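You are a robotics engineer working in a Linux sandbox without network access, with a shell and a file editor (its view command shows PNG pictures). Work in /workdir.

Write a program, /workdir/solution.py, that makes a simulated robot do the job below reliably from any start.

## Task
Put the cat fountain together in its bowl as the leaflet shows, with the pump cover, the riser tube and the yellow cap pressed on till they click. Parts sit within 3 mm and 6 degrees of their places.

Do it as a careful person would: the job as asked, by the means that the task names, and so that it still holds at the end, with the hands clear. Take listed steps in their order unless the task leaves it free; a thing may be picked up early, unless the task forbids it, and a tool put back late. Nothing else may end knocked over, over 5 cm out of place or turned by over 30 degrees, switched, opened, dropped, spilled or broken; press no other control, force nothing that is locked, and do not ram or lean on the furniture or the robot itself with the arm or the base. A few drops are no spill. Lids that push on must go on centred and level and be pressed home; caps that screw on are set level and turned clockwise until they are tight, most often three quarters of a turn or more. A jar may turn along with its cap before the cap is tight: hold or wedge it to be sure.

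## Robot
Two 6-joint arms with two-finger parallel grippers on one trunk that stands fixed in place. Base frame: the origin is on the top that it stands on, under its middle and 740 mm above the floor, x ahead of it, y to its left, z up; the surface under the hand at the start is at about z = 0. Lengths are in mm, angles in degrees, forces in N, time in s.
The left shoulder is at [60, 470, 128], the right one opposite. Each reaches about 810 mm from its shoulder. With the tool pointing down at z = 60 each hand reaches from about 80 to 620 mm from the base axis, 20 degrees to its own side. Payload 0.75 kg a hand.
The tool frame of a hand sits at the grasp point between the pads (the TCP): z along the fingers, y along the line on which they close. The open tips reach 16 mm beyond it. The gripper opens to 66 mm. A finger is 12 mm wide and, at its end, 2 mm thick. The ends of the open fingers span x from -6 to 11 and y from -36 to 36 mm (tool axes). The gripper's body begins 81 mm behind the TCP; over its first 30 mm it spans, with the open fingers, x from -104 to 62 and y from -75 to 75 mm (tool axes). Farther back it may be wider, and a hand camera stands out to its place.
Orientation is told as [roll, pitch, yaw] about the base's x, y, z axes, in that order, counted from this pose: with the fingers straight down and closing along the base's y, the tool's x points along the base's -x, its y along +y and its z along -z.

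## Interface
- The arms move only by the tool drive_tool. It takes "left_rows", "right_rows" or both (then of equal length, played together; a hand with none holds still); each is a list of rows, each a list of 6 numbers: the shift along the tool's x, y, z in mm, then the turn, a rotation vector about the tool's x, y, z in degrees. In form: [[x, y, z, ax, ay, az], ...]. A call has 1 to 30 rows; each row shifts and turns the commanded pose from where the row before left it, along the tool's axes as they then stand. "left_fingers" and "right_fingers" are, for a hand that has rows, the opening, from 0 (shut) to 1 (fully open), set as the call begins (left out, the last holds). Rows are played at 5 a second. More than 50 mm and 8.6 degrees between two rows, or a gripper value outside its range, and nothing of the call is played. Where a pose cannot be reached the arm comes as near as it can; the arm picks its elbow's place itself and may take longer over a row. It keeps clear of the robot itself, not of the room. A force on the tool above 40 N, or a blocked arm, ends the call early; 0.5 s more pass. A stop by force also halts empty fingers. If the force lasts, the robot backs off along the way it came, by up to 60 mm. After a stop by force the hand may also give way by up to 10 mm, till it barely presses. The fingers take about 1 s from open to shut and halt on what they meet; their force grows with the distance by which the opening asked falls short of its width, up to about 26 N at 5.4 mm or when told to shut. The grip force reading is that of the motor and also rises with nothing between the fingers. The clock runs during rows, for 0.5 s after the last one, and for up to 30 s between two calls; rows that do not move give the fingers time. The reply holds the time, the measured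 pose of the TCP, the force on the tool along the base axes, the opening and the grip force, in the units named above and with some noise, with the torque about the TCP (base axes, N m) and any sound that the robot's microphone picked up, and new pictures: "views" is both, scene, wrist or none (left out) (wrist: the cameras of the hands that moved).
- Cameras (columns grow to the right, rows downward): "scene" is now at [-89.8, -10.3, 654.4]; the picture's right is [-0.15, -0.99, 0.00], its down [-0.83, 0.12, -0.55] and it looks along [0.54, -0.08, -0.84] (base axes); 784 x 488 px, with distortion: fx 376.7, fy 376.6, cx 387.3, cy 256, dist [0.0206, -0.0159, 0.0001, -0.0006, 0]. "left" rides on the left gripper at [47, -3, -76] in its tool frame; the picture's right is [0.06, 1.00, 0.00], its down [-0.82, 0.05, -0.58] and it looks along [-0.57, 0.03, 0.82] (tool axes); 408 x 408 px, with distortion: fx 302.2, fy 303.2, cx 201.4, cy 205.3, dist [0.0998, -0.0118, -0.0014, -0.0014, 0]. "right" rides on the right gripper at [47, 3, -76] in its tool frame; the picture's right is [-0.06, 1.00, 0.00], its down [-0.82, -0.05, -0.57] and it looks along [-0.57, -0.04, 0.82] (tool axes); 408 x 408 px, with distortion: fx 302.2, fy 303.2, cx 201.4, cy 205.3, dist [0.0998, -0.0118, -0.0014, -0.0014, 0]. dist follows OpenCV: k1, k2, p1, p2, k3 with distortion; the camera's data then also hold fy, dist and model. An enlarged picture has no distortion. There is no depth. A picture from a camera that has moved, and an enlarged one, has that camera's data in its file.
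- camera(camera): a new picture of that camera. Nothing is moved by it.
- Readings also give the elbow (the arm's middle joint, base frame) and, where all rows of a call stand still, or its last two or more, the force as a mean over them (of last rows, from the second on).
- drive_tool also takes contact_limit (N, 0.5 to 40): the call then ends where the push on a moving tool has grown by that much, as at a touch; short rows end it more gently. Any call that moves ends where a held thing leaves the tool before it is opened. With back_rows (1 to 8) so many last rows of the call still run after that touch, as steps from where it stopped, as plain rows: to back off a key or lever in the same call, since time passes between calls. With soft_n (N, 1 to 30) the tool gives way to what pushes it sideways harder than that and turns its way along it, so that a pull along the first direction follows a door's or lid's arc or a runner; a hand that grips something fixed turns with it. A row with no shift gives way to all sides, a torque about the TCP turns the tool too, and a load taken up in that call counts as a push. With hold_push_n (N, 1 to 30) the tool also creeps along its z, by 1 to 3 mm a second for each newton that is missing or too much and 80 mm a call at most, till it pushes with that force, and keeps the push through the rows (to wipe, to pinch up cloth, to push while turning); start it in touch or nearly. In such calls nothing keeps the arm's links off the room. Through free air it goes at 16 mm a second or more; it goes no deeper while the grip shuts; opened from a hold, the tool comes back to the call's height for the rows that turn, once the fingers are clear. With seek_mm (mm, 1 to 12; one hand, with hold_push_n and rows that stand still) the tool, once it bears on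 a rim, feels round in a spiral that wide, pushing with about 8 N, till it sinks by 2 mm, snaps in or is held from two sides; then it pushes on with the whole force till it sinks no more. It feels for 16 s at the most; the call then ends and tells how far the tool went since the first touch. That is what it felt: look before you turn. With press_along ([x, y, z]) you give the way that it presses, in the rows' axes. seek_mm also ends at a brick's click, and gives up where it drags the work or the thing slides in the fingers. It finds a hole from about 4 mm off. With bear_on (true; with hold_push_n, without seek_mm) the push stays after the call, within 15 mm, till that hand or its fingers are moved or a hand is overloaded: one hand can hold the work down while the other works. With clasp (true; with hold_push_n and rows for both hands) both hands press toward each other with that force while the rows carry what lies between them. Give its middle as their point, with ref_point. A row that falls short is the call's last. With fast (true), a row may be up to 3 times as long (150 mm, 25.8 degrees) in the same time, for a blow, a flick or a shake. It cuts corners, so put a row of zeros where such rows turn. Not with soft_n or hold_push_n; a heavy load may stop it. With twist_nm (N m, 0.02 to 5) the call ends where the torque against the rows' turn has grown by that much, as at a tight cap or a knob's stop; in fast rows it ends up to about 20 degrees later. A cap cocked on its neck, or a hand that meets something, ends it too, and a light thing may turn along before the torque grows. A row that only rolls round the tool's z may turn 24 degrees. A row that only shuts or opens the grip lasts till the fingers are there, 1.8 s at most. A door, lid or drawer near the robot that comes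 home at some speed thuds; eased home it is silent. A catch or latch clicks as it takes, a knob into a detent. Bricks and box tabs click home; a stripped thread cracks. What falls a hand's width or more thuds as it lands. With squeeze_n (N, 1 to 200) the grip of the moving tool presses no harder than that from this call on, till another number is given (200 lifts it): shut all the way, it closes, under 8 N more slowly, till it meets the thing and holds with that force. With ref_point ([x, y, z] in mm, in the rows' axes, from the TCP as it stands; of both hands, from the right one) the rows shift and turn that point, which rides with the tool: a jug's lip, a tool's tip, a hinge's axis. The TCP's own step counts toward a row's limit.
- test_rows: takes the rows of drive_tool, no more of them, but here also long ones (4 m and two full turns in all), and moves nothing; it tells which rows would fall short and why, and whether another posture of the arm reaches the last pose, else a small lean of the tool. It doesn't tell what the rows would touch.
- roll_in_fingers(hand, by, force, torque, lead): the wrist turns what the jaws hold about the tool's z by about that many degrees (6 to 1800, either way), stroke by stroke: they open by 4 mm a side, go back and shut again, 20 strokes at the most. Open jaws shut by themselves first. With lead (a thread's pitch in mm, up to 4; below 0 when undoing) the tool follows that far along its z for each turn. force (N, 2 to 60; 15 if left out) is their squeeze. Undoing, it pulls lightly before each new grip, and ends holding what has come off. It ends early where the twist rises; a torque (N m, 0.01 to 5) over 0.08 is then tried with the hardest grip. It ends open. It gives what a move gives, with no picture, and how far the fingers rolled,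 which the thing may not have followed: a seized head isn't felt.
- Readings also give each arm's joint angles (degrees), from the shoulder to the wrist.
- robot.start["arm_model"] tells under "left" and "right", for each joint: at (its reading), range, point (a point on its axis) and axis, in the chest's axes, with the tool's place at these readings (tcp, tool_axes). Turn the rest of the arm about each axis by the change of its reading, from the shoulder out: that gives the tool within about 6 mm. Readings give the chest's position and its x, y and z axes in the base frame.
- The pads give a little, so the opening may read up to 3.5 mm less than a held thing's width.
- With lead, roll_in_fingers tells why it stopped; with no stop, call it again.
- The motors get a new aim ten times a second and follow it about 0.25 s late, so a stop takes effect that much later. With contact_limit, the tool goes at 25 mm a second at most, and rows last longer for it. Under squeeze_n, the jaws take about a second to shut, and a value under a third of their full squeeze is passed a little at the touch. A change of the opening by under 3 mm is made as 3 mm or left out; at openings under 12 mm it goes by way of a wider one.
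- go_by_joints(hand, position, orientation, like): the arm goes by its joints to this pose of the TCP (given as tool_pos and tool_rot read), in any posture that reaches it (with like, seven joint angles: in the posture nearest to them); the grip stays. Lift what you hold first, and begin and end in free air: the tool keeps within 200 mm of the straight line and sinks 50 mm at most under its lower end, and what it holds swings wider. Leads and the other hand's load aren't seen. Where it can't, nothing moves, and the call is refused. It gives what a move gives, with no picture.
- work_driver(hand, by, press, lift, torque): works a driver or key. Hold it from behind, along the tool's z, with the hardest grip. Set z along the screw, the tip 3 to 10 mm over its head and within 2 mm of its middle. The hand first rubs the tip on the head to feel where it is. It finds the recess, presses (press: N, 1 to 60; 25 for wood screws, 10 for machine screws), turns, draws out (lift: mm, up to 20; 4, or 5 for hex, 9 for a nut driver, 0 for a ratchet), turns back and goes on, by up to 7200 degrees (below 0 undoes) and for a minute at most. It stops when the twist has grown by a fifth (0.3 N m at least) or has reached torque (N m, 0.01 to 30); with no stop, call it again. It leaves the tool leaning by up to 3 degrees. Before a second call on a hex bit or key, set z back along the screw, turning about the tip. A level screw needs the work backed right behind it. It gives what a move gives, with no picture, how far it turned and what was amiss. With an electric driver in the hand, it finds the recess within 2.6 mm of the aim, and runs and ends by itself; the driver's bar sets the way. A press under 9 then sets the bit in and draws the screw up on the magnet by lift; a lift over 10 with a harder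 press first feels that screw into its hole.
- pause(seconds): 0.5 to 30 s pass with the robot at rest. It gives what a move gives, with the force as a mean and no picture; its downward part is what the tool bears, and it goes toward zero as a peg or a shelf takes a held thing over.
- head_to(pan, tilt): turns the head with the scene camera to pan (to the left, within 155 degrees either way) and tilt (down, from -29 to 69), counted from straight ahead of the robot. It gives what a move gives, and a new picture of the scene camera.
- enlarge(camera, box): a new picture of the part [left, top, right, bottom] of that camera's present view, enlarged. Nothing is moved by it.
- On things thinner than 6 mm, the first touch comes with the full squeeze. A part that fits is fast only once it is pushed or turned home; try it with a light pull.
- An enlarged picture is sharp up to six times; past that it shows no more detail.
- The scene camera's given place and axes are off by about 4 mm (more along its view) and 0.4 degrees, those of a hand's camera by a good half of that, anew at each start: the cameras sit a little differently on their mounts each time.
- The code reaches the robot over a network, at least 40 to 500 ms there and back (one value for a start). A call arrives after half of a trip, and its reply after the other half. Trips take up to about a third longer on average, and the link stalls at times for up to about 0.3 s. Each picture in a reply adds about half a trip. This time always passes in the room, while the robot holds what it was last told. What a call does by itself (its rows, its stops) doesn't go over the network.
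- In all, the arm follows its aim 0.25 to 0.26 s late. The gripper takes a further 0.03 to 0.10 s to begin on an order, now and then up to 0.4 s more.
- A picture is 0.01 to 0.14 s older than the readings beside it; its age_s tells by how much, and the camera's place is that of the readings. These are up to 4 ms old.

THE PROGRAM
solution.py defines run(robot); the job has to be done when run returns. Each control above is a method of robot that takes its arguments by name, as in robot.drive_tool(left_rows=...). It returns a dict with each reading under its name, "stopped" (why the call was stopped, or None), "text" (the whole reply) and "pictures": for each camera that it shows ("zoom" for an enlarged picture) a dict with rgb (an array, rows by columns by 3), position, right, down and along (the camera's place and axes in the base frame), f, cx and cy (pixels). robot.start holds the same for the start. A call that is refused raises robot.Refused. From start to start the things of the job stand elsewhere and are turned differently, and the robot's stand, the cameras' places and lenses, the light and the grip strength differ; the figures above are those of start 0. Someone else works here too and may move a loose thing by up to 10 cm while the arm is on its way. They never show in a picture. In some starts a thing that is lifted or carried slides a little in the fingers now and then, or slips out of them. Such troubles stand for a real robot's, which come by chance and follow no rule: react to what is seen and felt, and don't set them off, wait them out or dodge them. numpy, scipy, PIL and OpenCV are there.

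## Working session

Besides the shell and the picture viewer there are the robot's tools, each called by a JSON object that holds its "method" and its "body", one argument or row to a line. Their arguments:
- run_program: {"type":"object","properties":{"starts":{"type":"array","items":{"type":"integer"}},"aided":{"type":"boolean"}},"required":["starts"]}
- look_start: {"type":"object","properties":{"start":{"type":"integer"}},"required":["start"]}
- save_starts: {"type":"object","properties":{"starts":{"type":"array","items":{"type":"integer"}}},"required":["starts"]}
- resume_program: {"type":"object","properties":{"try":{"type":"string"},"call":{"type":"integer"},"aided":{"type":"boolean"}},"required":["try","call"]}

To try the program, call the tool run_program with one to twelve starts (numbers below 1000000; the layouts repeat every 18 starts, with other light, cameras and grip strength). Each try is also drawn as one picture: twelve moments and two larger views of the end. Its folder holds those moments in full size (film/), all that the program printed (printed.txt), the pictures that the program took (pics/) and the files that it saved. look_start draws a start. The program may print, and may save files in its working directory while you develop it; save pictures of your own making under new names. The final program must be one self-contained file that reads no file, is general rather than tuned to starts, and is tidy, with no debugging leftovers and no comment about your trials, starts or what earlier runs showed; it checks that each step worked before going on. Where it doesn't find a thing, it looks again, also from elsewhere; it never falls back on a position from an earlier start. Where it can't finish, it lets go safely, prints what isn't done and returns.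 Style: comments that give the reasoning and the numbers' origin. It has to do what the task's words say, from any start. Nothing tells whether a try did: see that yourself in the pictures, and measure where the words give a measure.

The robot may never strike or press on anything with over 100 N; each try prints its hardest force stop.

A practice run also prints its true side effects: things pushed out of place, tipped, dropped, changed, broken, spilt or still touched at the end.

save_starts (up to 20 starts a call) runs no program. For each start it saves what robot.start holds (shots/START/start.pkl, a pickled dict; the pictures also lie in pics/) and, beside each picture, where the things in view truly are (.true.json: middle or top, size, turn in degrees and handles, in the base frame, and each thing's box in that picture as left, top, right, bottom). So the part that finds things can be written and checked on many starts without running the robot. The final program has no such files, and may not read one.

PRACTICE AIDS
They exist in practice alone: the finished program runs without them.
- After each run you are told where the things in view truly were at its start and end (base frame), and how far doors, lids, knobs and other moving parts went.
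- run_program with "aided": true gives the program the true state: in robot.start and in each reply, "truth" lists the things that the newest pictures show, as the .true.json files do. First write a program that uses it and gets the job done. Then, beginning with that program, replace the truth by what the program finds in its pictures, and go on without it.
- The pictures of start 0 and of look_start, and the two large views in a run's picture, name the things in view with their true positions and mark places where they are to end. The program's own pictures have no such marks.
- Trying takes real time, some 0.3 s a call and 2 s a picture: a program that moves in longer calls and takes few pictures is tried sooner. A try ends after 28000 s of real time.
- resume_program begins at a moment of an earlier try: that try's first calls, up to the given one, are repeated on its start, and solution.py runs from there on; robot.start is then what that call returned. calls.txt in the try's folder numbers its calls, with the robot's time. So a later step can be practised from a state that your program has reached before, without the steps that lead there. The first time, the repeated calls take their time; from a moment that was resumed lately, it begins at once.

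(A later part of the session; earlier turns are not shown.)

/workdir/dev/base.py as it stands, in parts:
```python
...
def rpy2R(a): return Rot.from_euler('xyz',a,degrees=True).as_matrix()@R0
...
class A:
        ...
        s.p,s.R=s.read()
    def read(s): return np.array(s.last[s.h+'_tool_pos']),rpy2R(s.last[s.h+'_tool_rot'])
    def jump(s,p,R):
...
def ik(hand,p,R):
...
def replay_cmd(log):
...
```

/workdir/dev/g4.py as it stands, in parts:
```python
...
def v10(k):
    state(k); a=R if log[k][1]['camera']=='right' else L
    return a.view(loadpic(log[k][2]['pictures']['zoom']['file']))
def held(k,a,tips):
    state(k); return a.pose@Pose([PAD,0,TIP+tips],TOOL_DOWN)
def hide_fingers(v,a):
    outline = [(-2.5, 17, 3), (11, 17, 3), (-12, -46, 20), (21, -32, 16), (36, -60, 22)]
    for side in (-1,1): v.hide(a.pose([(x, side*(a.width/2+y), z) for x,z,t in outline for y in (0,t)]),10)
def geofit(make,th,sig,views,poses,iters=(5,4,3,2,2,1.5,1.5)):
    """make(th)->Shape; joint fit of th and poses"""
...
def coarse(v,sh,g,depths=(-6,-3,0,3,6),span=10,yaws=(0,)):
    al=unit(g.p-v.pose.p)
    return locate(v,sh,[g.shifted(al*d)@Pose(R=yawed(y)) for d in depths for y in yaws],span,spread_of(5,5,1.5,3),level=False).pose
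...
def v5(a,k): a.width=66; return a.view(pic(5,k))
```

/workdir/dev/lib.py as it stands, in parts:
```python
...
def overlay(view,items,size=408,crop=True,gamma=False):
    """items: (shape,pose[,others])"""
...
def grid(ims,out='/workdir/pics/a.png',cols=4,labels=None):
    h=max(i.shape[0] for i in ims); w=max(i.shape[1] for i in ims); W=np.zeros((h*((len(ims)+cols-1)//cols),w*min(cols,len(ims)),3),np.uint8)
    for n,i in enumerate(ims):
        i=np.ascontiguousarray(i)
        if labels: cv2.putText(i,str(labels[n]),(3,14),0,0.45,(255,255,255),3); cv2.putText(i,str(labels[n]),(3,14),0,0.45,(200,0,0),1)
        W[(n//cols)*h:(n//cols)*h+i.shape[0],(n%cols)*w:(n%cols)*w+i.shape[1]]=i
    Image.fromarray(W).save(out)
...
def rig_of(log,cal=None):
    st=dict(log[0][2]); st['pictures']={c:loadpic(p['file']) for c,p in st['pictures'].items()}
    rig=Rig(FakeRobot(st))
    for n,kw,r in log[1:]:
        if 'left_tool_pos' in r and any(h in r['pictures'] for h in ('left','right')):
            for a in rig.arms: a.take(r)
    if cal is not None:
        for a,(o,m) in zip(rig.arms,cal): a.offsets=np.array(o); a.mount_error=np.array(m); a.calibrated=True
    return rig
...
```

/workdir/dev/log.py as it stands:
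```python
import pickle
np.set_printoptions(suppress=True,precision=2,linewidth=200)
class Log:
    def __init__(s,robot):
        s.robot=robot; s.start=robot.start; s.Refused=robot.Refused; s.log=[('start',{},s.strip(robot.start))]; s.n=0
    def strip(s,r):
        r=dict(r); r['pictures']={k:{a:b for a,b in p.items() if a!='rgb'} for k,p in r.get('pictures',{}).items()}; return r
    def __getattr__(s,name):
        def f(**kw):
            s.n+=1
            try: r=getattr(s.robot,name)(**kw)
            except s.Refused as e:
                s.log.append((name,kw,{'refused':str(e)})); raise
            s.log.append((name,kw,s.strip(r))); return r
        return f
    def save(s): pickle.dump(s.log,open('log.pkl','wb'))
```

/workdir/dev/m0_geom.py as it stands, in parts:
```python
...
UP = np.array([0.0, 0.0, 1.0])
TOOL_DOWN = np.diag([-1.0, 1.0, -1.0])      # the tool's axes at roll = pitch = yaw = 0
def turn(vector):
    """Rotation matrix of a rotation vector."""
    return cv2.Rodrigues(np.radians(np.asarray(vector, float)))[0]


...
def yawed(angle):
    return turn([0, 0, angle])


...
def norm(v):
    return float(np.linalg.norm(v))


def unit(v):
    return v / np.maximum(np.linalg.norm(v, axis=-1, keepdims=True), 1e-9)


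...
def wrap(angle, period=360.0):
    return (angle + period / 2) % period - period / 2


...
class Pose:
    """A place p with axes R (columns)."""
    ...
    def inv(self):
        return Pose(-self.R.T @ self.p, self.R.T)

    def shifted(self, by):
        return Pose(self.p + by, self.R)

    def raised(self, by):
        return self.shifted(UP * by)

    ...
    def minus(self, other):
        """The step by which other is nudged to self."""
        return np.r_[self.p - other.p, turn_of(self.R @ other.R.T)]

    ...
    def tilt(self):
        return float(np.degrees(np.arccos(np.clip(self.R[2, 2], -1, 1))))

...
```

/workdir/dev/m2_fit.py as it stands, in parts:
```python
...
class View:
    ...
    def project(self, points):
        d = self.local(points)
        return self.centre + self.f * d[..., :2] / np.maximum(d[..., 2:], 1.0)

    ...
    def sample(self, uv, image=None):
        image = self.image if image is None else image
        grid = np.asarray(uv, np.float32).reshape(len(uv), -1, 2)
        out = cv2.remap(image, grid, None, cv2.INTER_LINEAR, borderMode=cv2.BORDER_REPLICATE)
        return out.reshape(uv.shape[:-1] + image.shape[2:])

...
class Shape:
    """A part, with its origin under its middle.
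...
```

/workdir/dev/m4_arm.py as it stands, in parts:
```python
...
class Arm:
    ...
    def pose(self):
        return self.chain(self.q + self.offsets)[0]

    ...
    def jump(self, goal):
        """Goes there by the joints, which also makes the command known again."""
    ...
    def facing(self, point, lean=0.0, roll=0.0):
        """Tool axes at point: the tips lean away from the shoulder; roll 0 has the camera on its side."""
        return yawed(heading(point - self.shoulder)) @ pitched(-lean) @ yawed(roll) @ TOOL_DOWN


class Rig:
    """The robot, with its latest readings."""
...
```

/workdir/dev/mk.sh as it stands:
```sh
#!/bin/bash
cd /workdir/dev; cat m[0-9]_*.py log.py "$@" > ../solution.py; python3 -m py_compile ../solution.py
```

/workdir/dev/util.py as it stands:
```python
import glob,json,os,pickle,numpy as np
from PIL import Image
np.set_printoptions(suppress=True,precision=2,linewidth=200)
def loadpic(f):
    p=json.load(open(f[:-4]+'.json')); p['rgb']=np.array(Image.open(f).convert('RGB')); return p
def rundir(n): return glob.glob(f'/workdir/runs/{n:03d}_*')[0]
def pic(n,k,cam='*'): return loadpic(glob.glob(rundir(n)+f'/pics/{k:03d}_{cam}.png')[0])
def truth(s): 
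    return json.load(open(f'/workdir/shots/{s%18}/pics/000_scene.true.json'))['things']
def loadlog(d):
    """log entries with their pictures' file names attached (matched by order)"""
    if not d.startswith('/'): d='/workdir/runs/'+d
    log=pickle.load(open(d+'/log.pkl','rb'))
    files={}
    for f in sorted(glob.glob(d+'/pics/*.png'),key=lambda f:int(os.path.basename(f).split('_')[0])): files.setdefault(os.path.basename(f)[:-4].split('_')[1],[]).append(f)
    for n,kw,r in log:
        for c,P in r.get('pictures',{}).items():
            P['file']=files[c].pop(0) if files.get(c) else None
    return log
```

View /workdir/pics/a.png

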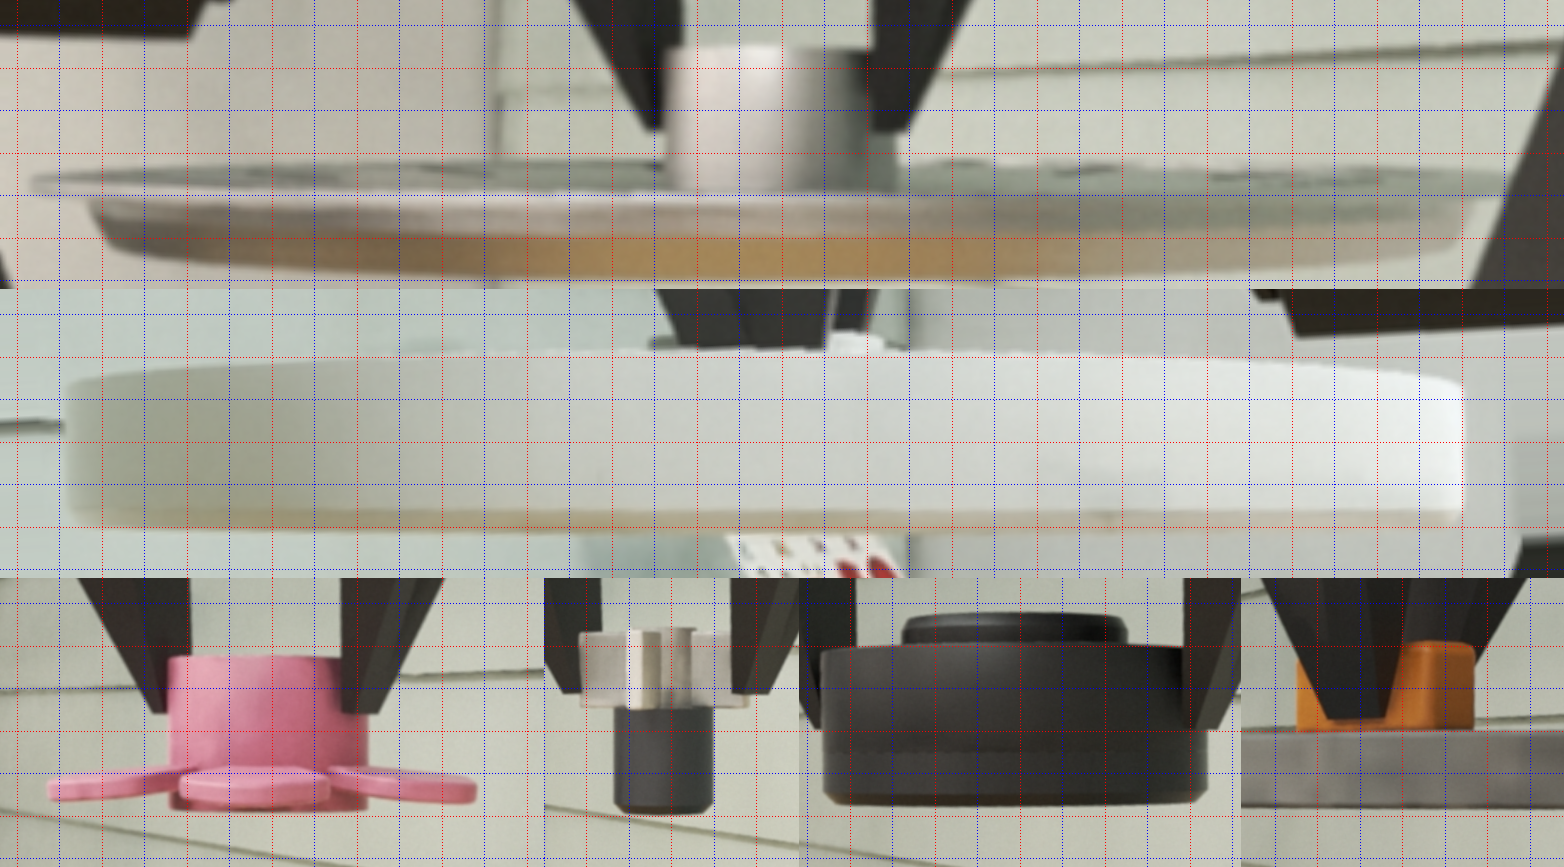

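```bash
cd /workdir/dev; cat > t.py <<'E'
from g4 import *
def top(v,pose,z,xr,yr,px):
    x=np.arange(xr[0],xr[1],1/px); y=np.arange(yr[1],yr[0],-1/px)
    P=pose(np.stack(np.broadcast_arrays(x[None,:],y[:,None],z),-1)); im=v.sample(v.project(P),v.rgb)
    for a in np.arange(np.ceil(xr[0]/5)*5,xr[1],5): im[::4,int((a-xr[0])*px)]=(0,255,0) if a==0 else (255,0,0) if a%10==0 else (0,0,255)
    for a in np.arange(np.floor(yr[1]/5)*5,yr[0],-5): im[int((yr[1]-a)*px),::4]=(0,255,0) if a==0 else (255,0,0) if a%10==0 else (0,0,255)
    return im
FL=Shape([(8,0),(11.8,0),(11.8,18),(8,18)],circles=[(11.8,18),(8,18)],sides=[((11.8,6),(11.8,18))])
v=v5(R,50); f=coarse(v,FL,Pose([254,-509.7,0])); print(f.p)
a=top(v,f@Pose(R=yawed(-154)),4,(-30,30),(-30,30),9)
v=v5(R,35); b=top(v,Pose([478.9,-594.5,0],yawed(10)),9,(-78,78),(-2,78),6.75)
grid([np.hstack([a,b])],cols=1)
E
python3 t.py
```

```text
[ 251.81 -508.92    2.13]
```

View /workdir/pics/a.png

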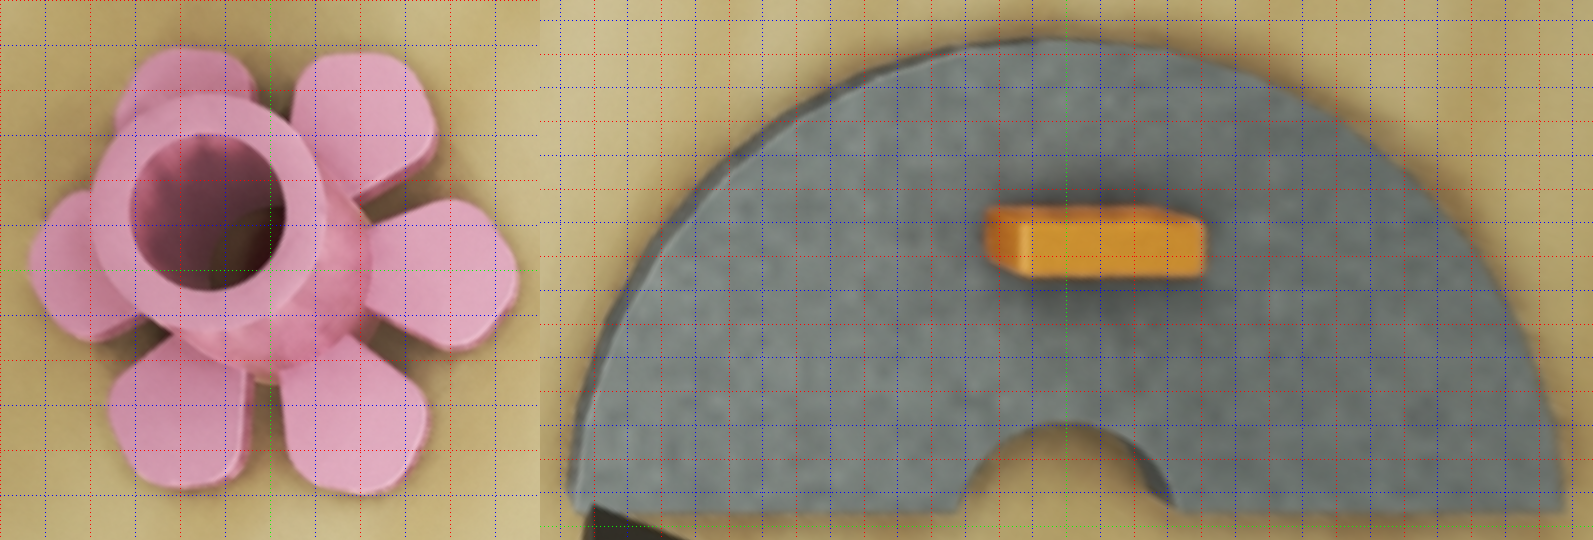

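```bash
cd /workdir/dev; cat > g5.py <<'E'
from g4 import *
def slab(outline,low,high,closed=True):
    c=np.array(outline,float); lines=[]
    ends=list(zip(c,np.roll(c,-1,0))) if closed else list(zip(c,c[1:]))
    outs=[np.r_[unit((b-a)[::-1]*[1,-1]),0] for a,b in ends]
    for k,((a,b),out) in enumerate(zip(ends,outs)):
        lines+=[((*a,high),(*b,high),out,UP),((*a,low),(*b,low),out,-UP)]
        if closed and np.cross(outs[k-1],out)[2]>0.7: lines.append(((*a,low),(*a,high),out,outs[k-1]))
    return lines
def box(lo,hi): return slab([(lo[0],lo[1]),(hi[0],lo[1]),(hi[0],hi[1]),(lo[0],hi[1])],lo[2],hi[2])
def around(lines,n): return [np.array(l,float)@yawed(360/n*k).T for k in range(n) for l in lines]
def arc(r,x,n): a=np.linspace(-1,1,n)*np.arccos(x/r); return np.column_stack([np.cos(a),np.sin(a)])*r
ims=[]
def job(make,th,sig,items,yaws=(0,),**kw):
    sh=make(np.array(th,float)); views=[v for v,g in items]; poses=[coarse(v,sh,g,yaws=yaws,**kw) for v,g in items]
    sh,poses=geofit(make,th,sig,views,poses)
    for v,p,(_,g) in zip(views,poses,items): ims.append(overlay(v,[(sh,p)],gamma=True)); print('   moved',g.inv()(p.p),p.tilt.__round__(1),round(wrap(p.yaw-g.yaw),1))
def H(k,a,tips,hide=True,at=Pose()):
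    v=v10(k); g=held(k,a,tips)@at
    if hide: hide_fingers(v,a)
    return v,g
E
cat > t.py <<'E'
from g5 import *
def imp(t):
    r,zm,h,w,tip,zt=t; b=[((-tip,-w,zm),(tip,w,zt)),((-w,-tip,zm),(w,tip,zt))]
    return Shape([(0,0),(r-1,0),(r,1.2),(r,zm),(h,zm),(h,22),(0,22)],circles=[(r,1.2),(r,zm),(h,22)],sides=[((r,1.2),(r,zm))],lines=around(box((h,-w,zm),(tip,w,zt)),4),blocks=b)
job(imp,[5.9,12.5,3.6,.9,10.5,21.6],[.3,.3,.3,.3,.05,.3],[(v5(R,20),Pose([188.5,-209.5,0],yawed(10))),H(35,R,14,False),H(40,R,14)],depths=(-2,0,2))
def flower(t):
    r,b,z0,z1=t[:4]; o=[(11.8,t[4]),(t[5],t[6]),(t[7],t[8]),(t[9],t[10]),(t[11],0)]
    o=o+[(x,-y) for x,y in o[-2::-1]]; P=[(x,y,z0+(z1-z0)*(x-12)/15.5) for x,y in o]
    return Shape([(b,0),(r,0),(r,18),(b,18)],circles=[(r,18),(b,18)],sides=[((r,6),(r,18))],lines=around([(a,c,UP,UP) for a,c in zip(P,P[1:])],6))
sh=flower(np.array([11.8,8,5,3.2,4.6,19.5,8.2,22,7.8,26.5,3.5,27.5]))
v,g=H(81,R,8,False); g=coarse(v,sh,g,yaws=range(0,60,5))
job(flower,[11.8,8,5,3.2,4.6,19.5,8.2,22,7.8,26.5,3.5,27.5],[.3]*11+[.05],[(v5(R,50),Pose([254,-509.7,0],yawed(-154))),(v,g)])
def cart(t):
    Rr,e,n,h,x0,x1,w,top=t; tab=((x0,-w,h),(x1,w,top))
    return Shape([(0,0),(.1,0),(0,.1)],lines=slab(np.vstack([arc(Rr,e,19),arc(n,e,7)[::-1]]),0,h)+box(*tab),blocks=[tab])
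g=Pose([478.9,-594.5,0],yawed(100))
job(cart,[73.5,3,16,9,39,47,13,19],[.05,1,1,.5,1,1,1,.1],[(v5(R,35),g),(v5(R,40),g),(v5(L,72),Pose([372-1,339-2,0],yawed(6))@Pose([-38.5,0,0]))],depths=(-3,0,3),yaws=(-2,0,2))
def carrier(t):
    h,b,ri,zr,w,zb,fl=t; rib=((-ri,-w,fl),(ri,w,zb))
    return Shape([(b,0),(79,0),(79,zr),(ri,zr),(ri,fl),(h,fl),(h,22),(b,22)],circles=[(79,zr),(79,1.5),(ri,zr),(ri,fl),(h,22),(b,22)],sides=[((h,fl),(h,22))],lines=around(slab([(h,-w),(ri,-w),(ri,w),(h,w)],fl,zb)[:],2),blocks=[rib])
g=Pose([435.6,133.6,0],yawed(111))
job(carrier,[14,8,75.5,16,1.5,14,3],[.1,.5,1,.5,.5,2,1],[(v5(L,62),g),(v5(L,67),g),H(188,L,11,False)],depths=(-3,0,3),yaws=(-2,0,2))
def dish(t):
    h,b,zr,ri,s0,s1,z0,z1,w=t
    return Shape([(b,0),(77,0),(79,6),(85,6),(85,zr),(ri,zr),(h,7),(h,22),(b,22)],circles=[(85,zr),(ri,zr),(h,22),(b,22)],sides=[((h,9),(h,22))],lines=around([((s0,y,z0),(s1,y,z1),UP,UP) for y in (-w,w)],12))
th=[14,8,7.2,79,55,69,7.5,7.5,1.3]; sh=dish(np.array(th))
v=v5(R,45); g=coarse(v,sh,Pose([423,-293,0]),yaws=range(0,30,2),depths=(-3,0,3)); print(g.yaw); v2,g2=H(104,R,12,False); g2=coarse(v2,sh,g2,yaws=range(0,30,2),depths=(-1,0,1))
job(dish,th,[.1,.5,.5,2,3,3,2,2,.5],[(v,g),(v2,g2)],depths=(0,))
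grid(ims,cols=5)
E
python3 t.py
```

```text
th [ 5.95 12.62  3.82  0.95 10.39 21.48] sd [0.02 0.03 0.02 0.01 0.03 0.03] share [0.66 0.5  0.71]
   moved [-0.61  0.21 -0.25] 0.3 -0.8
   moved [-0.21  0.42  0.56] 0.2 -0.9
   moved [-2.78  1.98  0.31] 1.8 -0.1
th [11.85  7.93  5.12  3.49  4.69 19.43  8.19 22.73  7.68 26.38  3.36 27.49] sd [0.04 0.03 0.08 0.1  0.04 0.13 0.06 0.1  0.08 0.12 0.13 0.05] share [0.79 0.64]
   moved [ 1.64 -1.43  2.04] 0.4 -1.7
   moved [-0.27 -0.24 -0.06] 1.0 0.4
th [73.51  3.02 16.82  7.47 41.43 48.71 12.61 18.84] sd [0.05 0.13 0.09 0.08 0.11 0.1  0.1  0.08] share [0.81 0.8  0.78]
   moved [-1.42 -0.87  0.6 ] 1.0 0.4
   moved [-1.87 -0.7   1.37] 0.6 0.5
   moved [ 1.35 -0.61 -1.16] 0.9 -0.2
th [14.01  7.86 76.59 15.8   1.59 12.39  2.45] sd [0.05 0.06 0.06 0.09 0.02 0.13 0.11] share [0.54 0.49 0.74]
   moved [-1.   -0.24 -0.65] 0.2 -0.3
   moved [0.96 0.78 0.28] 0.1 0.0
   moved [ 0.35 -0.99  1.31] 0.9 -0.4
19.930155709062653
th [13.9   7.84  7.16 76.66 55.01 69.06  7.42  6.76  1.46] sd [0.06 0.06 0.21 0.08 3.   3.   1.99 0.43 0.11] share [0.8  0.78]
   moved [-0.02  0.01  0.37] 0.4 0.0
   moved [ 0.57 -0.29 -0.14] 0.1 0.0
```

View /workdir/pics/a.png

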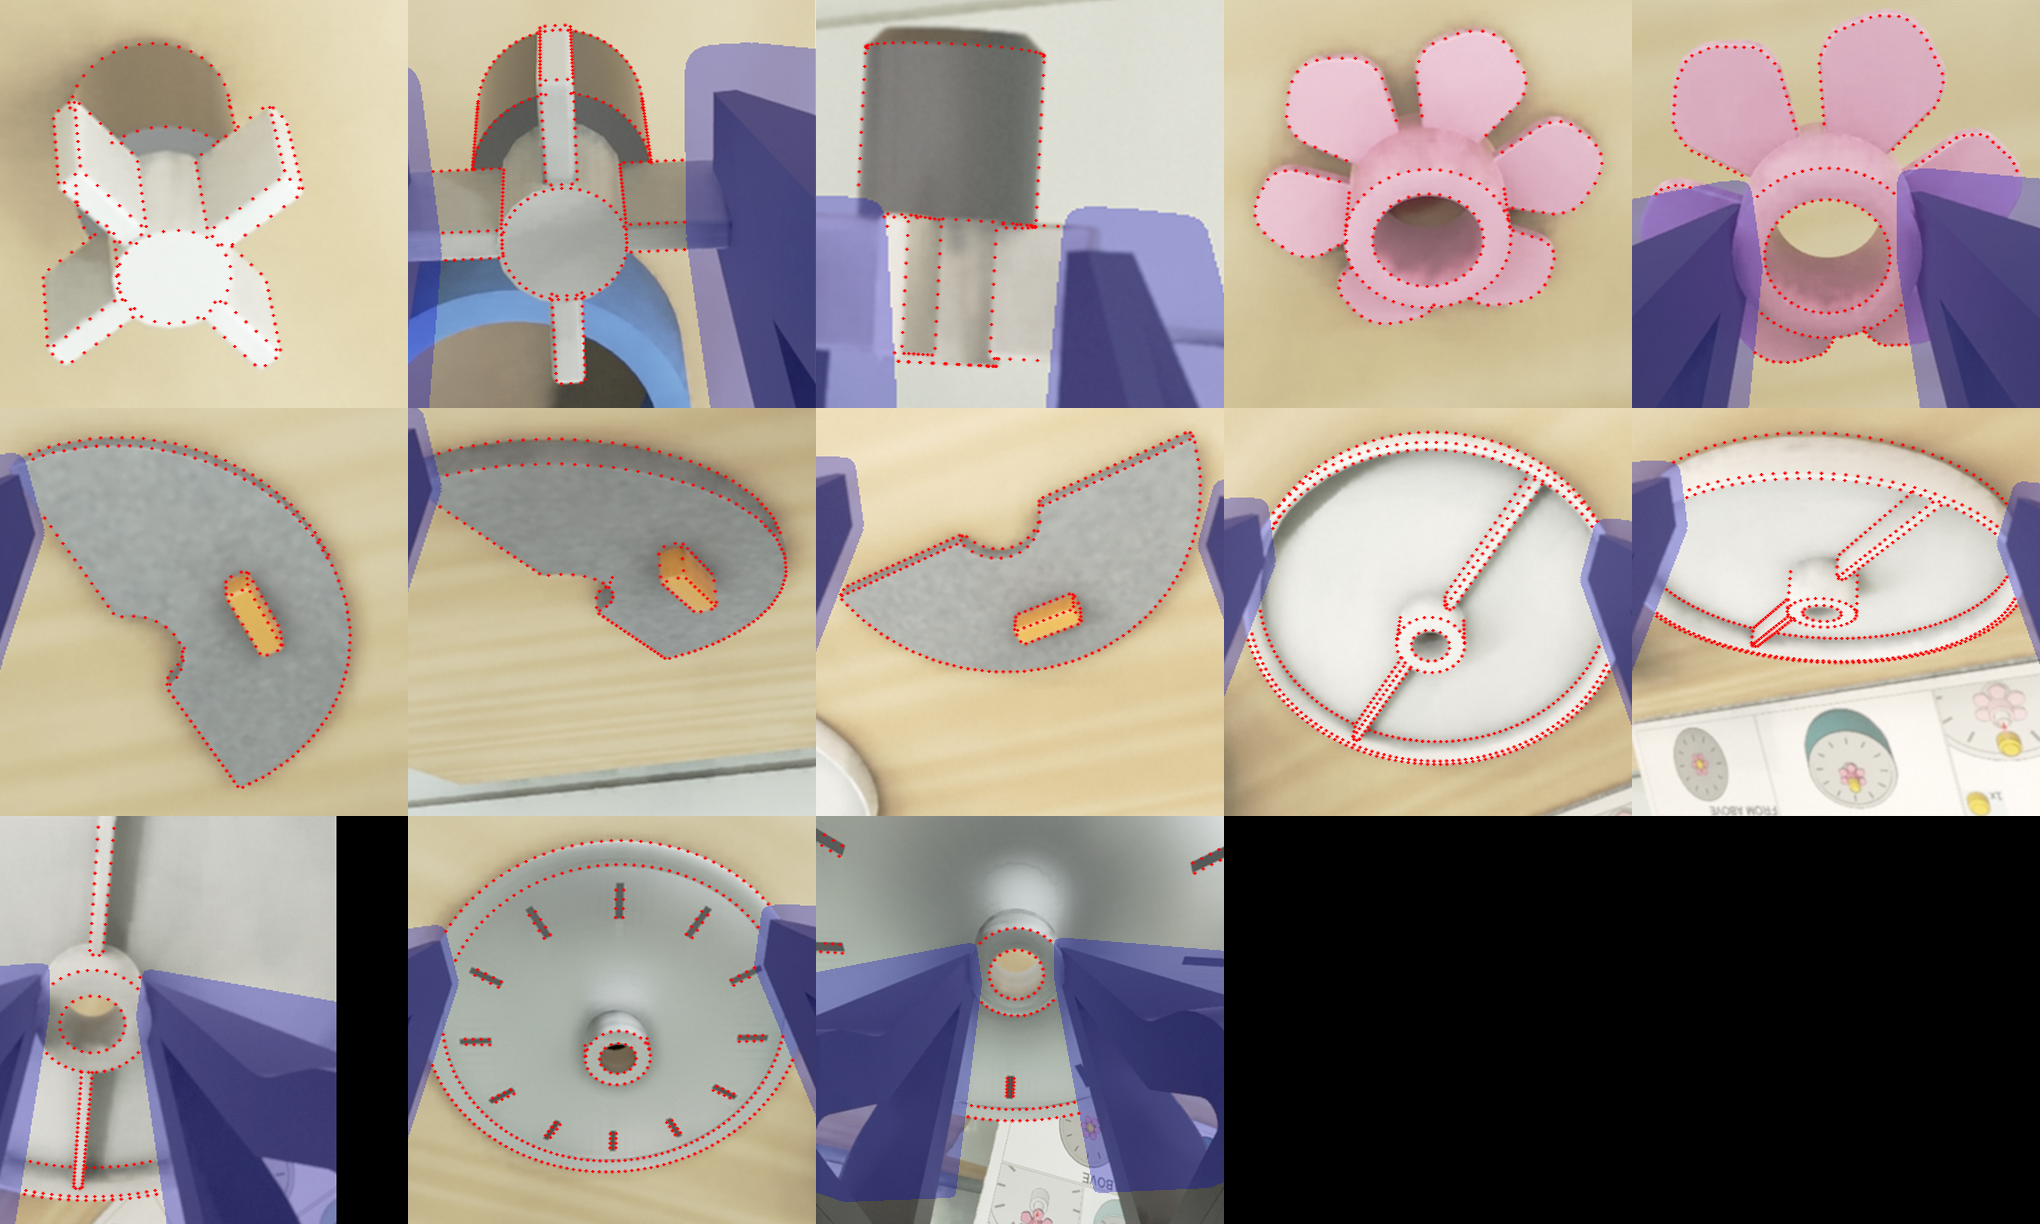

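```bash
cd /workdir/dev; cat > t.py <<'E'
from lib import *
names=['fountain bowl','fountain pump','impeller','pump cover','foam sleeve','riser tube','filter carrier','filter cartridge','drinking dish','fountain flower','bubbler cap']
print('   '+' '.join(n.split()[-1][:7].ljust(7) for n in names))
for s in range(18):
    T=truth(s); row=[]
    for n in names:
        for t in T:
            if t['name']==n: c=np.array(t['centre'][:2]); row.append('%3d/%3d'%(norm(c-[60,-470]),norm(c-[60,470])))
    print('%2d'%s,' '.join(row))
print(truth(0)[-1])
E
python3 t.py; ls ../runs/003_start0/pics | head -12
```

```text
   bowl    pump    impelle cover   sleeve  tube    carrier cartrid dish    flower  cap    
 0 501/625 256/779 291/692 230/889 384/589 728/321 712/504 429/1106 867/338 407/843 204/999 530/466
 1 532/552 333/607 518/459 291/694 601/345 751/260 718/420 385/953 909/321 404/740 138/803 937/216
 2 458/546 271/670 520/619 186/757 682/259 655/315 679/406 264/1020 917/414 302/751 181/779 770/203
 3 483/597 478/490 551/394 360/603 675/279 676/321 671/443 298/928 865/348 373/786 137/804 419/521
 4 478/564 173/768 635/305 269/674 303/653 773/203 712/413 189/907 908/269 302/776 332/939 748/195
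 5 488/659 335/660 787/365 202/766 449/554 646/365 663/493 282/1040 918/510 390/875 546/973 867/189
 6 466/571 245/695 786/163 155/893 359/581 673/267 659/377 282/919 836/275 288/753 161/779 857/135
 7 516/505 404/541 505/437 153/860 584/359 791/183 711/348 299/943 892/260 349/754 203/737 666/298
 8 573/560 415/571 689/267 335/887 583/360 738/312 768/432 286/695 894/322 550/984 156/808 952/144
 9 487/577 244/763 840/138 243/882 577/363 711/300 686/464 364/1003 853/381 364/771 565/656 973/329
10 503/611 365/619 495/492 183/903 531/412 722/313 716/463 530/1049 897/316 421/828 308/939 880/133
11 431/635 163/850 394/573 259/954 806/411 574/389 661/512 398/1138 927/564 391/852 270/803 702/322
12 448/627 266/688 539/485 233/1044 702/242 646/304 669/531 402/1103 809/325 363/870 179/848 902/231
13 419/674 388/1127 682/259 215/727 360/605 616/341 601/503 207/1064 752/347 347/915 247/730 833/452
14 571/589 190/750 951/457 246/895 465/550 678/315 727/440 470/988 938/302 443/762 301/727 719/228
15 413/673 296/668 830/408 132/969 716/246 549/423 640/504 257/1107 755/318 295/921 137/807 479/533
16 476/644 395/587 566/717 257/704 541/401 675/359 677/495 463/1122 889/382 334/848 296/1009 476/514
17 479/646 279/1048 524/455 152/795 779/185 688/342 671/497 530/1123 850/311 360/857 346/626 445/495
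{'name': 'leaflet', 'centre': [672.0, -25.0, 133.0], 'size': [420.0, 193.0, 265.0], 'yaw': -94.0, 'tilt': 0, 'foot_top_z': [0.0, 265.0], 'box': [234, 21, 441, 179]}
000_left.json
000_left.png
000_right.json
000_right.png
000_scene.json
000_scene.png
003_scene.json
003_scene.png
004_zoom.json
004_zoom.png
005_zoom.json
005_zoom.png
```

```bash
cd /workdir/dev; cat > k7.py <<'E'
from lib import *
from base import replay_cmd,ik,rpy2R
import sys
log=loadlog(sys.argv[1]); a,b=int(sys.argv[2]),int(sys.argv[3]); h=sys.argv[4] if len(sys.argv)>4 else 'right'
C=replay_cmd(log); prev=None
for k,((n,kw,r),c) in enumerate(zip(log,C)):
    if h+'_tool_pos' not in r: continue
    q=ik(h,np.array(r[h+'_tool_pos']),rpy2R(r[h+'_tool_rot'])); qc=ik(h,*c[h])
    if a<=k<b and h+'_rows' in kw:
        p,R=C[k-1][h]; row=kw[h+'_rows'][0]; q1=ik(h,p+R@row[:3],R@turn(row[3:]))
        print(k,len(kw[h+'_rows']),'first',(q1-ik(h,p,R))[:5],'last',(qc-ik(h,p,R))[:5],'moved',(q-prev)[:5],'dp',np.array(r[h+'_tool_pos'])-pp)
    prev=q; pp=np.array(r[h+'_tool_pos'])
E
python3 k7.py 009_start0 34 62;  python3 k7.py 009_start0 88 101
```

```text
34 3 first [-0.01  0.81 -0.    0.28  0.19] last [-0.01  0.08 -0.    0.13  0.07] moved [0.01 0.06 0.05 0.31 0.39] dp [-1.8 -0.7 -1. ]
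35 3 first [ 0.01 -0.16  0.05 -0.24 -0.35] last [ 0.01 -0.16  0.05 -0.09 -0.23] moved [ 0.   -0.02  0.14 -0.2  -0.42] dp [ 1.   0.3 -0.4]
36 3 first [ 0.   -0.02  0.14  0.19 -0.26] last [ 0.   -0.02  0.14  0.04 -0.14] moved [ 0.01  0.01 -0.04 -0.    0.03] dp [0.  0.1 0.1]
37 3 first [ 0.01  0.01 -0.04  0.17 -0.15] last [ 0.01  0.01 -0.04  0.02 -0.03] moved [ 0.   -0.03  0.05 -0.   -0.02] dp [-0.1 -0.1  0. ]
38 3 first [ 0.    1.39  0.05  0.03 -0.1 ] last [ 0.    0.66  0.05 -0.12  0.02] moved [ 0.01  0.67  0.01 -0.21 -0.08] dp [ 0.5 -0.4 -5.9]
39 3 first [ 0.01 -0.03  0.01  0.13 -0.15] last [ 0.01 -0.03  0.01 -0.02 -0.03] moved [-0.02 -0.03  0.01  0.41 -0.39] dp [-0.2  1.7  0.3]
40 3 first [-0.02 -0.03  0.01 -0.19  0.25] last [-0.02 -0.03  0.01 -0.04  0.13] moved [ 0.06  0.04 -0.02 -0.41  0.38] dp [ 0.  -1.5 -0.4]
41 3 first [ 0.06  0.04 -0.02  0.18 -0.19] last [ 0.06  0.04 -0.02  0.03 -0.07] moved [-0.01 -0.04  0.06  0.11 -0.02] dp [-0.3  0.   0. ]
42 3 first [-0.01 -0.04  0.06  0.21 -0.25] last [-0.01 -0.04  0.06  0.06 -0.13] moved [-0.05 -0.01  0.04  0.41 -0.43] dp [0.  1.6 0. ]
43 3 first [-0.05 -0.01  0.04 -0.2   0.23] last [-0.05 -0.01  0.04 -0.05  0.11] moved [ 0.    0.   -0.   -0.41  0.3 ] dp [ 0.5 -1.6 -0.1]
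44 6 first [-0.31 -2.89  1.41 -0.13  1.29] last [-0.18 -7.18  2.58 -0.13  4.61] moved [-0.17 -7.37  2.72 -0.12  4.71] dp [-14.6 -24.2  46.2]
45 8 first [-0.45  0.99  1.14  0.06 -1.07] last [-1.3   2.9   3.25  0.12 -6.17] moved [-1.27  2.7   3.55  0.2  -6.51] dp [ 11.7  -0.5 -39.7]
46 3 first [ 0.04 -0.32  0.45 -0.25 -0.7 ] last [ 0.04 -0.32  0.45 -0.1  -0.58] moved [ 0.02 -0.01 -0.01 -0.2   0.01] dp [ 0.4 -0.3  0.1]
47 3 first [ 0.02 -0.01 -0.01  0.19 -0.28] last [ 0.02 -0.01 -0.01  0.04 -0.16] moved [ 0.05  0.08 -0.07 -0.02 -0.5 ] dp [0.9 1.9 0. ]
48 3 first [ 0.05  0.07 -0.07 -0.22  0.35] last [ 0.05  0.07 -0.07 -0.22  0.23] moved [-0.04 -0.03  0.03 -0.08  0.3 ] dp [-0.2 -1.3  0. ]
49 3 first [-0.04 -0.03  0.03  0.41  0.  ] last [-0.04 -0.03  0.03  0.26  0.  ] moved [ 0.01 -0.    0.    0.09  0.  ] dp [-0.3  0.2  0. ]
50 3 first [ 0.01  1.46  0.   -0.03 -0.19] last [ 0.01  0.76  0.   -0.18 -0.07] moved [ 0.03  0.67 -0.02 -0.    0.05] dp [-0.4 -0.1 -5.6]
51 3 first [ 0.03  0.71 -0.02 -0.08 -0.11] last [ 0.03  0.01 -0.02 -0.08  0.01] moved [-0.02 -0.03  0.1  -0.   -0.27] dp [ 0.4  0.3 -0.2]
52 6 first [ 1.63 -3.1   1.57  0.21  1.23] last [ 4.96 -7.45  2.55  0.14  4.69] moved [ 5.08 -7.27  2.52  0.17  5.01] dp [-50.6   0.3  43.8]
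53 9 first [-0.38  1.57 -0.61  0.06 -0.56] last [-1.6   6.6  -2.35  0.14 -4.33] moved [-1.72  6.49 -2.26 -0.05 -4.49] dp [ 25.7  14.3 -38.9]
54 3 first [-0.02 -0.05  0.15  0.19 -0.33] last [-0.02 -0.05  0.15  0.04 -0.21] moved [ 0.01  0.    0.04  0.3  -0.54] dp [0. 2. 0.]
55 3 first [ 0.01  0.    0.04 -0.25  0.25] last [ 0.01  0.    0.04 -0.1   0.13] moved [-0.   -0.04  0.07 -0.3   0.47] dp [-0.2 -2.2 -0.2]
56 3 first [-0.   -0.04  0.07  0.26 -0.34] last [-0.   -0.04  0.07  0.11 -0.22] moved [-0.    0.   -0.04  0.4  -0.36] dp [-0.3  1.9  0.3]
57 3 first [-0.    0.   -0.04 -0.28  0.21] last [-0.    0.   -0.04 -0.13  0.09] moved [-0.02 -0.02  0.01 -0.5   0.3 ] dp [ 0.9 -1.9  0. ]
58 3 first [-0.02 -0.02  0.01  0.36 -0.25] last [-0.02 -0.02  0.01  0.21 -0.13] moved [ 0.02 -0.    0.15  0.3  -0.55] dp [-0.3  1.6 -0.6]
59 3 first [ 0.02  1.29  0.15 -0.1  -0.13] last [ 0.02  0.6   0.15 -0.1  -0.25] moved [-0.04  0.46  0.07  0.01  0.27] dp [-0.5 -1.4 -4.4]
60 3 first [-0.04 -0.14  0.07  0.26 -0.21] last [-0.04 -0.14  0.07  0.11 -0.09] moved [ 0.01  0.02 -0.01  0.3  -0.42] dp [-0.1  1.8  0. ]
61 3 first [ 0.01  0.02 -0.01 -0.3   0.21] last [ 0.01  0.02 -0.01 -0.15  0.09] moved [-0.01  0.03 -0.06 -0.41  0.23] dp [ 0.9 -1.2  0. ]
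88 8 first [-0.04  1.67 -0.69  0.02 -0.84] last [ 0.01  6.16 -2.36 -0.   -3.87] moved [-0.09  6.07 -2.12 -0.08 -3.86] dp [ 14.4  17.3 -39.9]
89 3 first [-0.15 -0.1   0.28  0.54 -0.46] last [-0.15 -0.1   0.28  0.39 -0.34] moved [ 0.04 -0.09  0.18  0.4  -0.39] dp [-1.   1.5 -0.1]
90 3 first [ 0.04 -0.09  0.18 -0.23 -0.27] last [ 0.04 -0.09  0.18 -0.08 -0.15] moved [-0.02 -0.    0.01  0.   -0.  ] dp [ 0.1 -0.1  0. ]
91 3 first [-0.02 -0.    0.01  0.01 -0.19] last [-0.02 -0.    0.01  0.01 -0.07] moved [-0.01  0.01 -0.02  0.    0.01] dp [0.1 0.  0. ]
92 3 first [-0.01  0.01 -0.02  0.02 -0.16] last [-0.01  0.01 -0.02  0.02 -0.04] moved [ 0.   -0.   -0.01  0.    0.02] dp [0.  0.  0.1]
93 3 first [-0.   -0.   -0.01 -0.   -0.17] last [-0.   -0.   -0.01 -0.   -0.05] moved [-0.    0.01 -0.01 -0.   -0.5 ] dp [1.1 1.4 0.2]
94 3 first [-0.    1.37 -0.01  0.01  0.21] last [-0.    0.62 -0.01  0.01  0.09] moved [ 0.02  0.44  0.06 -0.1   0.5 ] dp [-1.2 -1.8 -4.5]
95 3 first [ 0.02  0.72  0.06  0.08 -0.2 ] last [ 0.02 -0.03  0.06 -0.07 -0.08] moved [-0.02 -0.02  0.03  0.   -0.01] dp [ 0.1 -0.2  0. ]
96 3 first [-0.02  0.83  0.03  0.24 -0.28] last [-0.02  0.08  0.03  0.09 -0.16] moved [ 0.01  0.04 -0.04  0.1  -0.4 ] dp [0.6 1.5 0. ]
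97 3 first [ 0.01  0.83 -0.04 -0.06  0.26] last [ 0.01  0.08 -0.04 -0.06  0.14] moved [ 0.01  0.05  0.11 -0.1   0.45] dp [-1.  -1.8 -1.2]
98 3 first [ 0.01 -0.24  0.11  0.17 -0.39] last [ 0.01 -0.24  0.11  0.02 -0.27] moved [ 0.01 -0.03  0.05 -0.01 -0.52] dp [0.9 1.3 0.2]
99 3 first [ 0.01 -0.03  0.05  0.18  0.15] last [ 0.01 -0.03  0.05  0.03  0.03] moved [0. 0. 0. 0. 0.] dp [0. 0. 0.]
100 6 first [ 1.31 -2.91  1.5  -0.4   1.27] last [ 3.75 -7.02  2.63 -0.53  4.47] moved [ 3.78 -6.99  2.58 -0.51  4.49] dp [-40.6  -2.8  45.2]
```

```bash
cd /workdir/dev; cat > k8.py <<'E'
from lib import *
from base import replay_cmd,ik,rpy2R
import sys
D=[]
for run in sys.argv[1:]:
  log=loadlog(run); C=replay_cmd(log)
  for h in ('right','left'):
    prev=None
    for k,((n,kw,r),c) in enumerate(zip(log,C)):
        if h+'_tool_pos' not in r: continue
        q=ik(h,np.array(r[h+'_tool_pos']),rpy2R(r[h+'_tool_rot']))
        if len(kw.get(h+'_rows',[]))==3:
            p,R=C[k-1][h]; row=kw[h+'_rows'][0]; q1=ik(h,p+R@row[:3],R@turn(row[3:]))
            D.append((q1-prev,q-prev,ik(h,*c[h])-prev))
        prev=q
D=np.array(D)
ims=[]
for j in (1,2,3,4):
    im=np.full((400,400,3),255,np.uint8); cv2.line(im,(200,0),(200,399),(0,0,0)); cv2.line(im,(0,200),(399,200),(0,0,0)); cv2.line(im,(0,400),(400,0),(200,200,200))
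    for t in np.arange(-1,1.01,.2): cv2.line(im,(int(200+t*200),196),(int(200+t*200),204),(0,0,0)); cv2.line(im,(196,int(200+t*200)),(204,int(200+t*200)),(0,0,0))
    for d in D: cv2.circle(im,(int(200+200*d[0,j]),int(200-200*d[1,j])),2,(255,0,0),-1)
    ims.append(im)
grid(ims,labels=['j2','j3','j4','j5'])
E
python3 k8.py 009_start0 010_start0
```

```text
(no output)
```

View /workdir/pics/a.png

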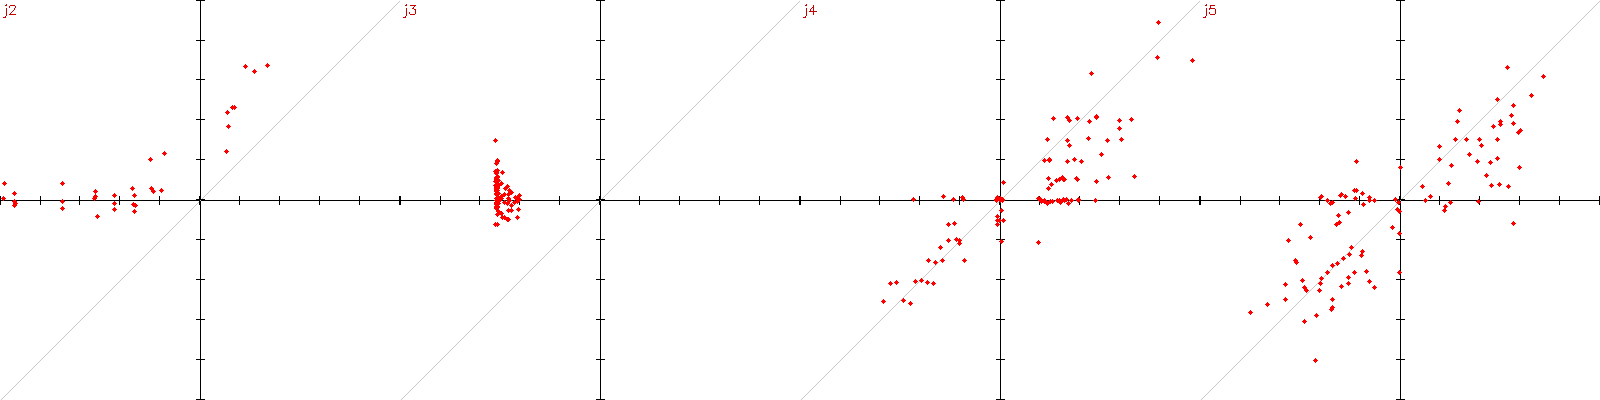

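```bash
cd /workdir/dev; cat > e7.py <<'E'
def run(robot):
    robot=Log(robot)
    try:
        rig=Rig(robot); R,L=rig.arms
        print(robot.start['arm_model']['right']['range'])
        park=lambda a:Pose(a.shoulder+[240,0,110],TOOL_DOWN)
        for a in rig.arms: a.jump(park(a))
        def test(a,poses):
            rows=[]; c=a.command
            for g in poses:
                s=g.minus(c); rows.append(np.r_[c.R.T@s[:3],c.R.T@s[3:]].tolist()); c=g
            return robot.test_rows(**{a.hand+'_rows':rows})
        for lean,roll in ((0,0),(10,0),(20,0),(-10,0),(0,45),(0,90),(0,150)):
            out=[]
            for r in (115,130,145,160,180):
                p=R.shoulder+[r*.9,r*.436,-108]; g=Pose(p,R.facing(p,lean,roll)); t=test(R,[g.raised(120),g]); out.append(t['text'][:170])
            print(lean,roll,*out,sep='\n   ')
        for lean,roll in ((0,0),(20,0),(0,90)):
            out=[]
            for y in (85,100,115,130,150):
                p=np.array([10,y,25.]); g=Pose(p,L.facing(p,lean,roll)); t=test(L,[Pose([150,250,150],g.R),g.shifted([0,80,100]),g]); out.append(t['text'][:170])
            print(lean,roll,*out,sep='\n   ')
        print(t)
    finally: robot.save()
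E
./mk.sh e7.py
```

```text
(no output)
```

{"method": "run_program", "body": {
  "starts": [0],
  "aided": true
}}

```text
start 0: the program ran to its end; ended at 14 s after 52 calls; force stops 0; side effects: none; picture: runs/011_start0/film.png
truly, at the start (base frame, mm): fountain bowl middle [368.0, -74.0, 36.0], turned -87.0 degrees; fountain pump middle [241.0, -288.0, 11.0], turned -16.0 degrees; impeller middle [191.0, -210.0, 11.0], turned 10.0 degrees; foam sleeve middle [184.0, -106.0, 13.0], turned -62.0 degrees; filter carrier middle [437.0, 135.0, 11.0], turned 111.0 degrees; filter cartridge middle [481.0, -553.0, 10.0], turned 11.0 degrees; filter cartridge middle [372.0, 339.0, 10.0], turned -84.0 degrees; drinking dish middle [426.0, -290.0, 11.0], turned -99.0 degrees; fountain flower middle [261.0, -509.0, 9.0], turned -154.0 degrees; pump cover middle [277.0, -393.0, 12.0], turned 56.0 degrees; riser tube middle [271.0, 227.0, 50.0], turned -82.0 degrees; bubbler cap middle [227.0, 34.0, 8.0], turned 86.0 degrees; drying holder middle [275.0, 202.0, 14.0], turned -82.0 degrees; leaflet middle [672.0, -25.0, 133.0], turned -94.0 degrees
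truly, at the end (base frame, mm): fountain bowl middle [368.0, -74.0, 36.0], turned -87.0 degrees; fountain pump middle [241.0, -288.0, 11.0], turned -16.0 degrees; impeller middle [191.0, -210.0, 11.0], turned 10.0 degrees; foam sleeve middle [184.0, -106.0, 13.0], turned -62.0 degrees; filter carrier middle [437.0, 135.0, 11.0], turned 111.0 degrees; filter cartridge middle [481.0, -553.0, 10.0], turned 11.0 degrees; filter cartridge middle [372.0, 339.0, 10.0], turned -84.0 degrees; drinking dish middle [426.0, -290.0, 11.0], turned -99.0 degrees; fountain flower middle [261.0, -509.0, 9.0], turned -154.0 degrees; pump cover middle [277.0, -393.0, 12.0], turned 56.0 degrees; riser tube middle [271.0, 227.0, 50.0], turned -82.0 degrees; bubbler cap middle [227.0, 34.0, 8.0], turned 86.0 degrees; drying holder middle [275.0, 202.0, 14.0], turned -82.0 degrees
   every row is in reach
20
   0
   every row is in reach
   every row is in reach
   every row is in reach
   every row is in reach
   every row is in reach
0
   90
   left hand would fall short: row 3 (row 3: the arm would meet the robot's body; short by 21.0 mm and 0.0 degrees; no clear posture reaches the last pose from here)
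   left hand would fall short: row 3 (row 3: the arm would meet the robot's body; short by 5.0 mm and 0.0 degrees; no clear posture reaches the last pose from here; it does 
   every row is in reach
   every row is in reach
   every row is in reach
{'stopped': None, 'text': 'every row is in reach', 'every row is in reach': '', 'truth': [{'name': 'fountain bowl', 'centre': [368.0, -74.0, 36.0], 'size': [172.0, 172.0, 72.0], 'yaw': -87.0, 'tilt': 0, 'foot_top_z': [0.0, 72.0]}, {'name': 'fountain pump', 'centre': [241.0, -288.0, 11.0], 'size': [46.0, 46.0, 22.0], 'yaw': -16.0, 'tilt': 0, 'foot_top_z': [0.0, 22.0]}, {'name': 'impeller', 'centre': [191.0, -210.0, 11.0], 'size': [21.0, 21.0, 22.0], 'yaw': 10.0, 'tilt': 0, 'foot_top_z': [0.0, 22.0]}, {'name': 'foam sleeve', 'centre': [184.0, -106.0, 13.0], 'size': [59.0, 59.0, 26.0], 'yaw': -62.0, 'tilt': 0, 'foot_top_z': [0.0, 26.0]}, {'name': 'filter carrier', 'centre': [437.0, 135.0, 11.0], 'size': [158.0, 158.0, 22.0], 'yaw': 111.0, 'tilt': 0, 'foot_top_z': [0.0, 22.0]}, {'name': 'filter cartridge', 'centre': [481.0, -553.0, 10.0], 'size': [147.0, 70.0, 19.0], 'yaw': 11.0, 'tilt': 0, 'foot_top_z': [0.0, 19.0]}, {'name': 'filter cartridge', 'centre': [372.0, 339.0, 10.0], 'size': [147.0, 70.0, 19.0], 'yaw': -84.0, 'tilt': 0, 'foot_top_z': [0.0, 19.0]}, {'name': 'drinking dish', 'centre': [426.0, -290.0, 11.0], 'size': [170.0, 170.0, 22.0], 'yaw': -99.0, 'tilt': 0, 'foot_top_z': [0.0, 22.0]}, {'name': 'fountain flower', 'centre': [261.0, -509.0, 9.0], 'size': [55.0, 49.0, 18.0], 'yaw': -154.0, 'tilt': 0, 'foot_top_z': [0.0, 18.0]}, {'name': 'pump cover', 'centre': [277.0, -393.0, 12.0], 'size': [46.0, 46.0, 24.0], 'yaw': 56.0, 'tilt': 0, 'foot_top_z': [0.0, 24.0]}, {'name': 'riser tube', 'centre': [271.0, 227.0, 50.0], 'size':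 [15.0, 15.0, 76.0], 'yaw': -82.0, 'tilt': 0, 'foot_top_z': [12.0, 88.0]}, {'name': 'bubbler cap', 'centre': [227.0, 34.0, 8.0], 'size': [23.0, 23.0, 16.0], 'yaw': 86.0, 'tilt': 0, 'foot_top_z': [0.0, 16.0]}, {'name': 'drying holder', 'centre': [275.0, 202.0, 14.0], 'size': [110.0, 44.0, 28.0], 'yaw': -82.0, 'tilt': 0, 'foot_top_z': [0.0, 28.0]}], 'pictures': {}}
```

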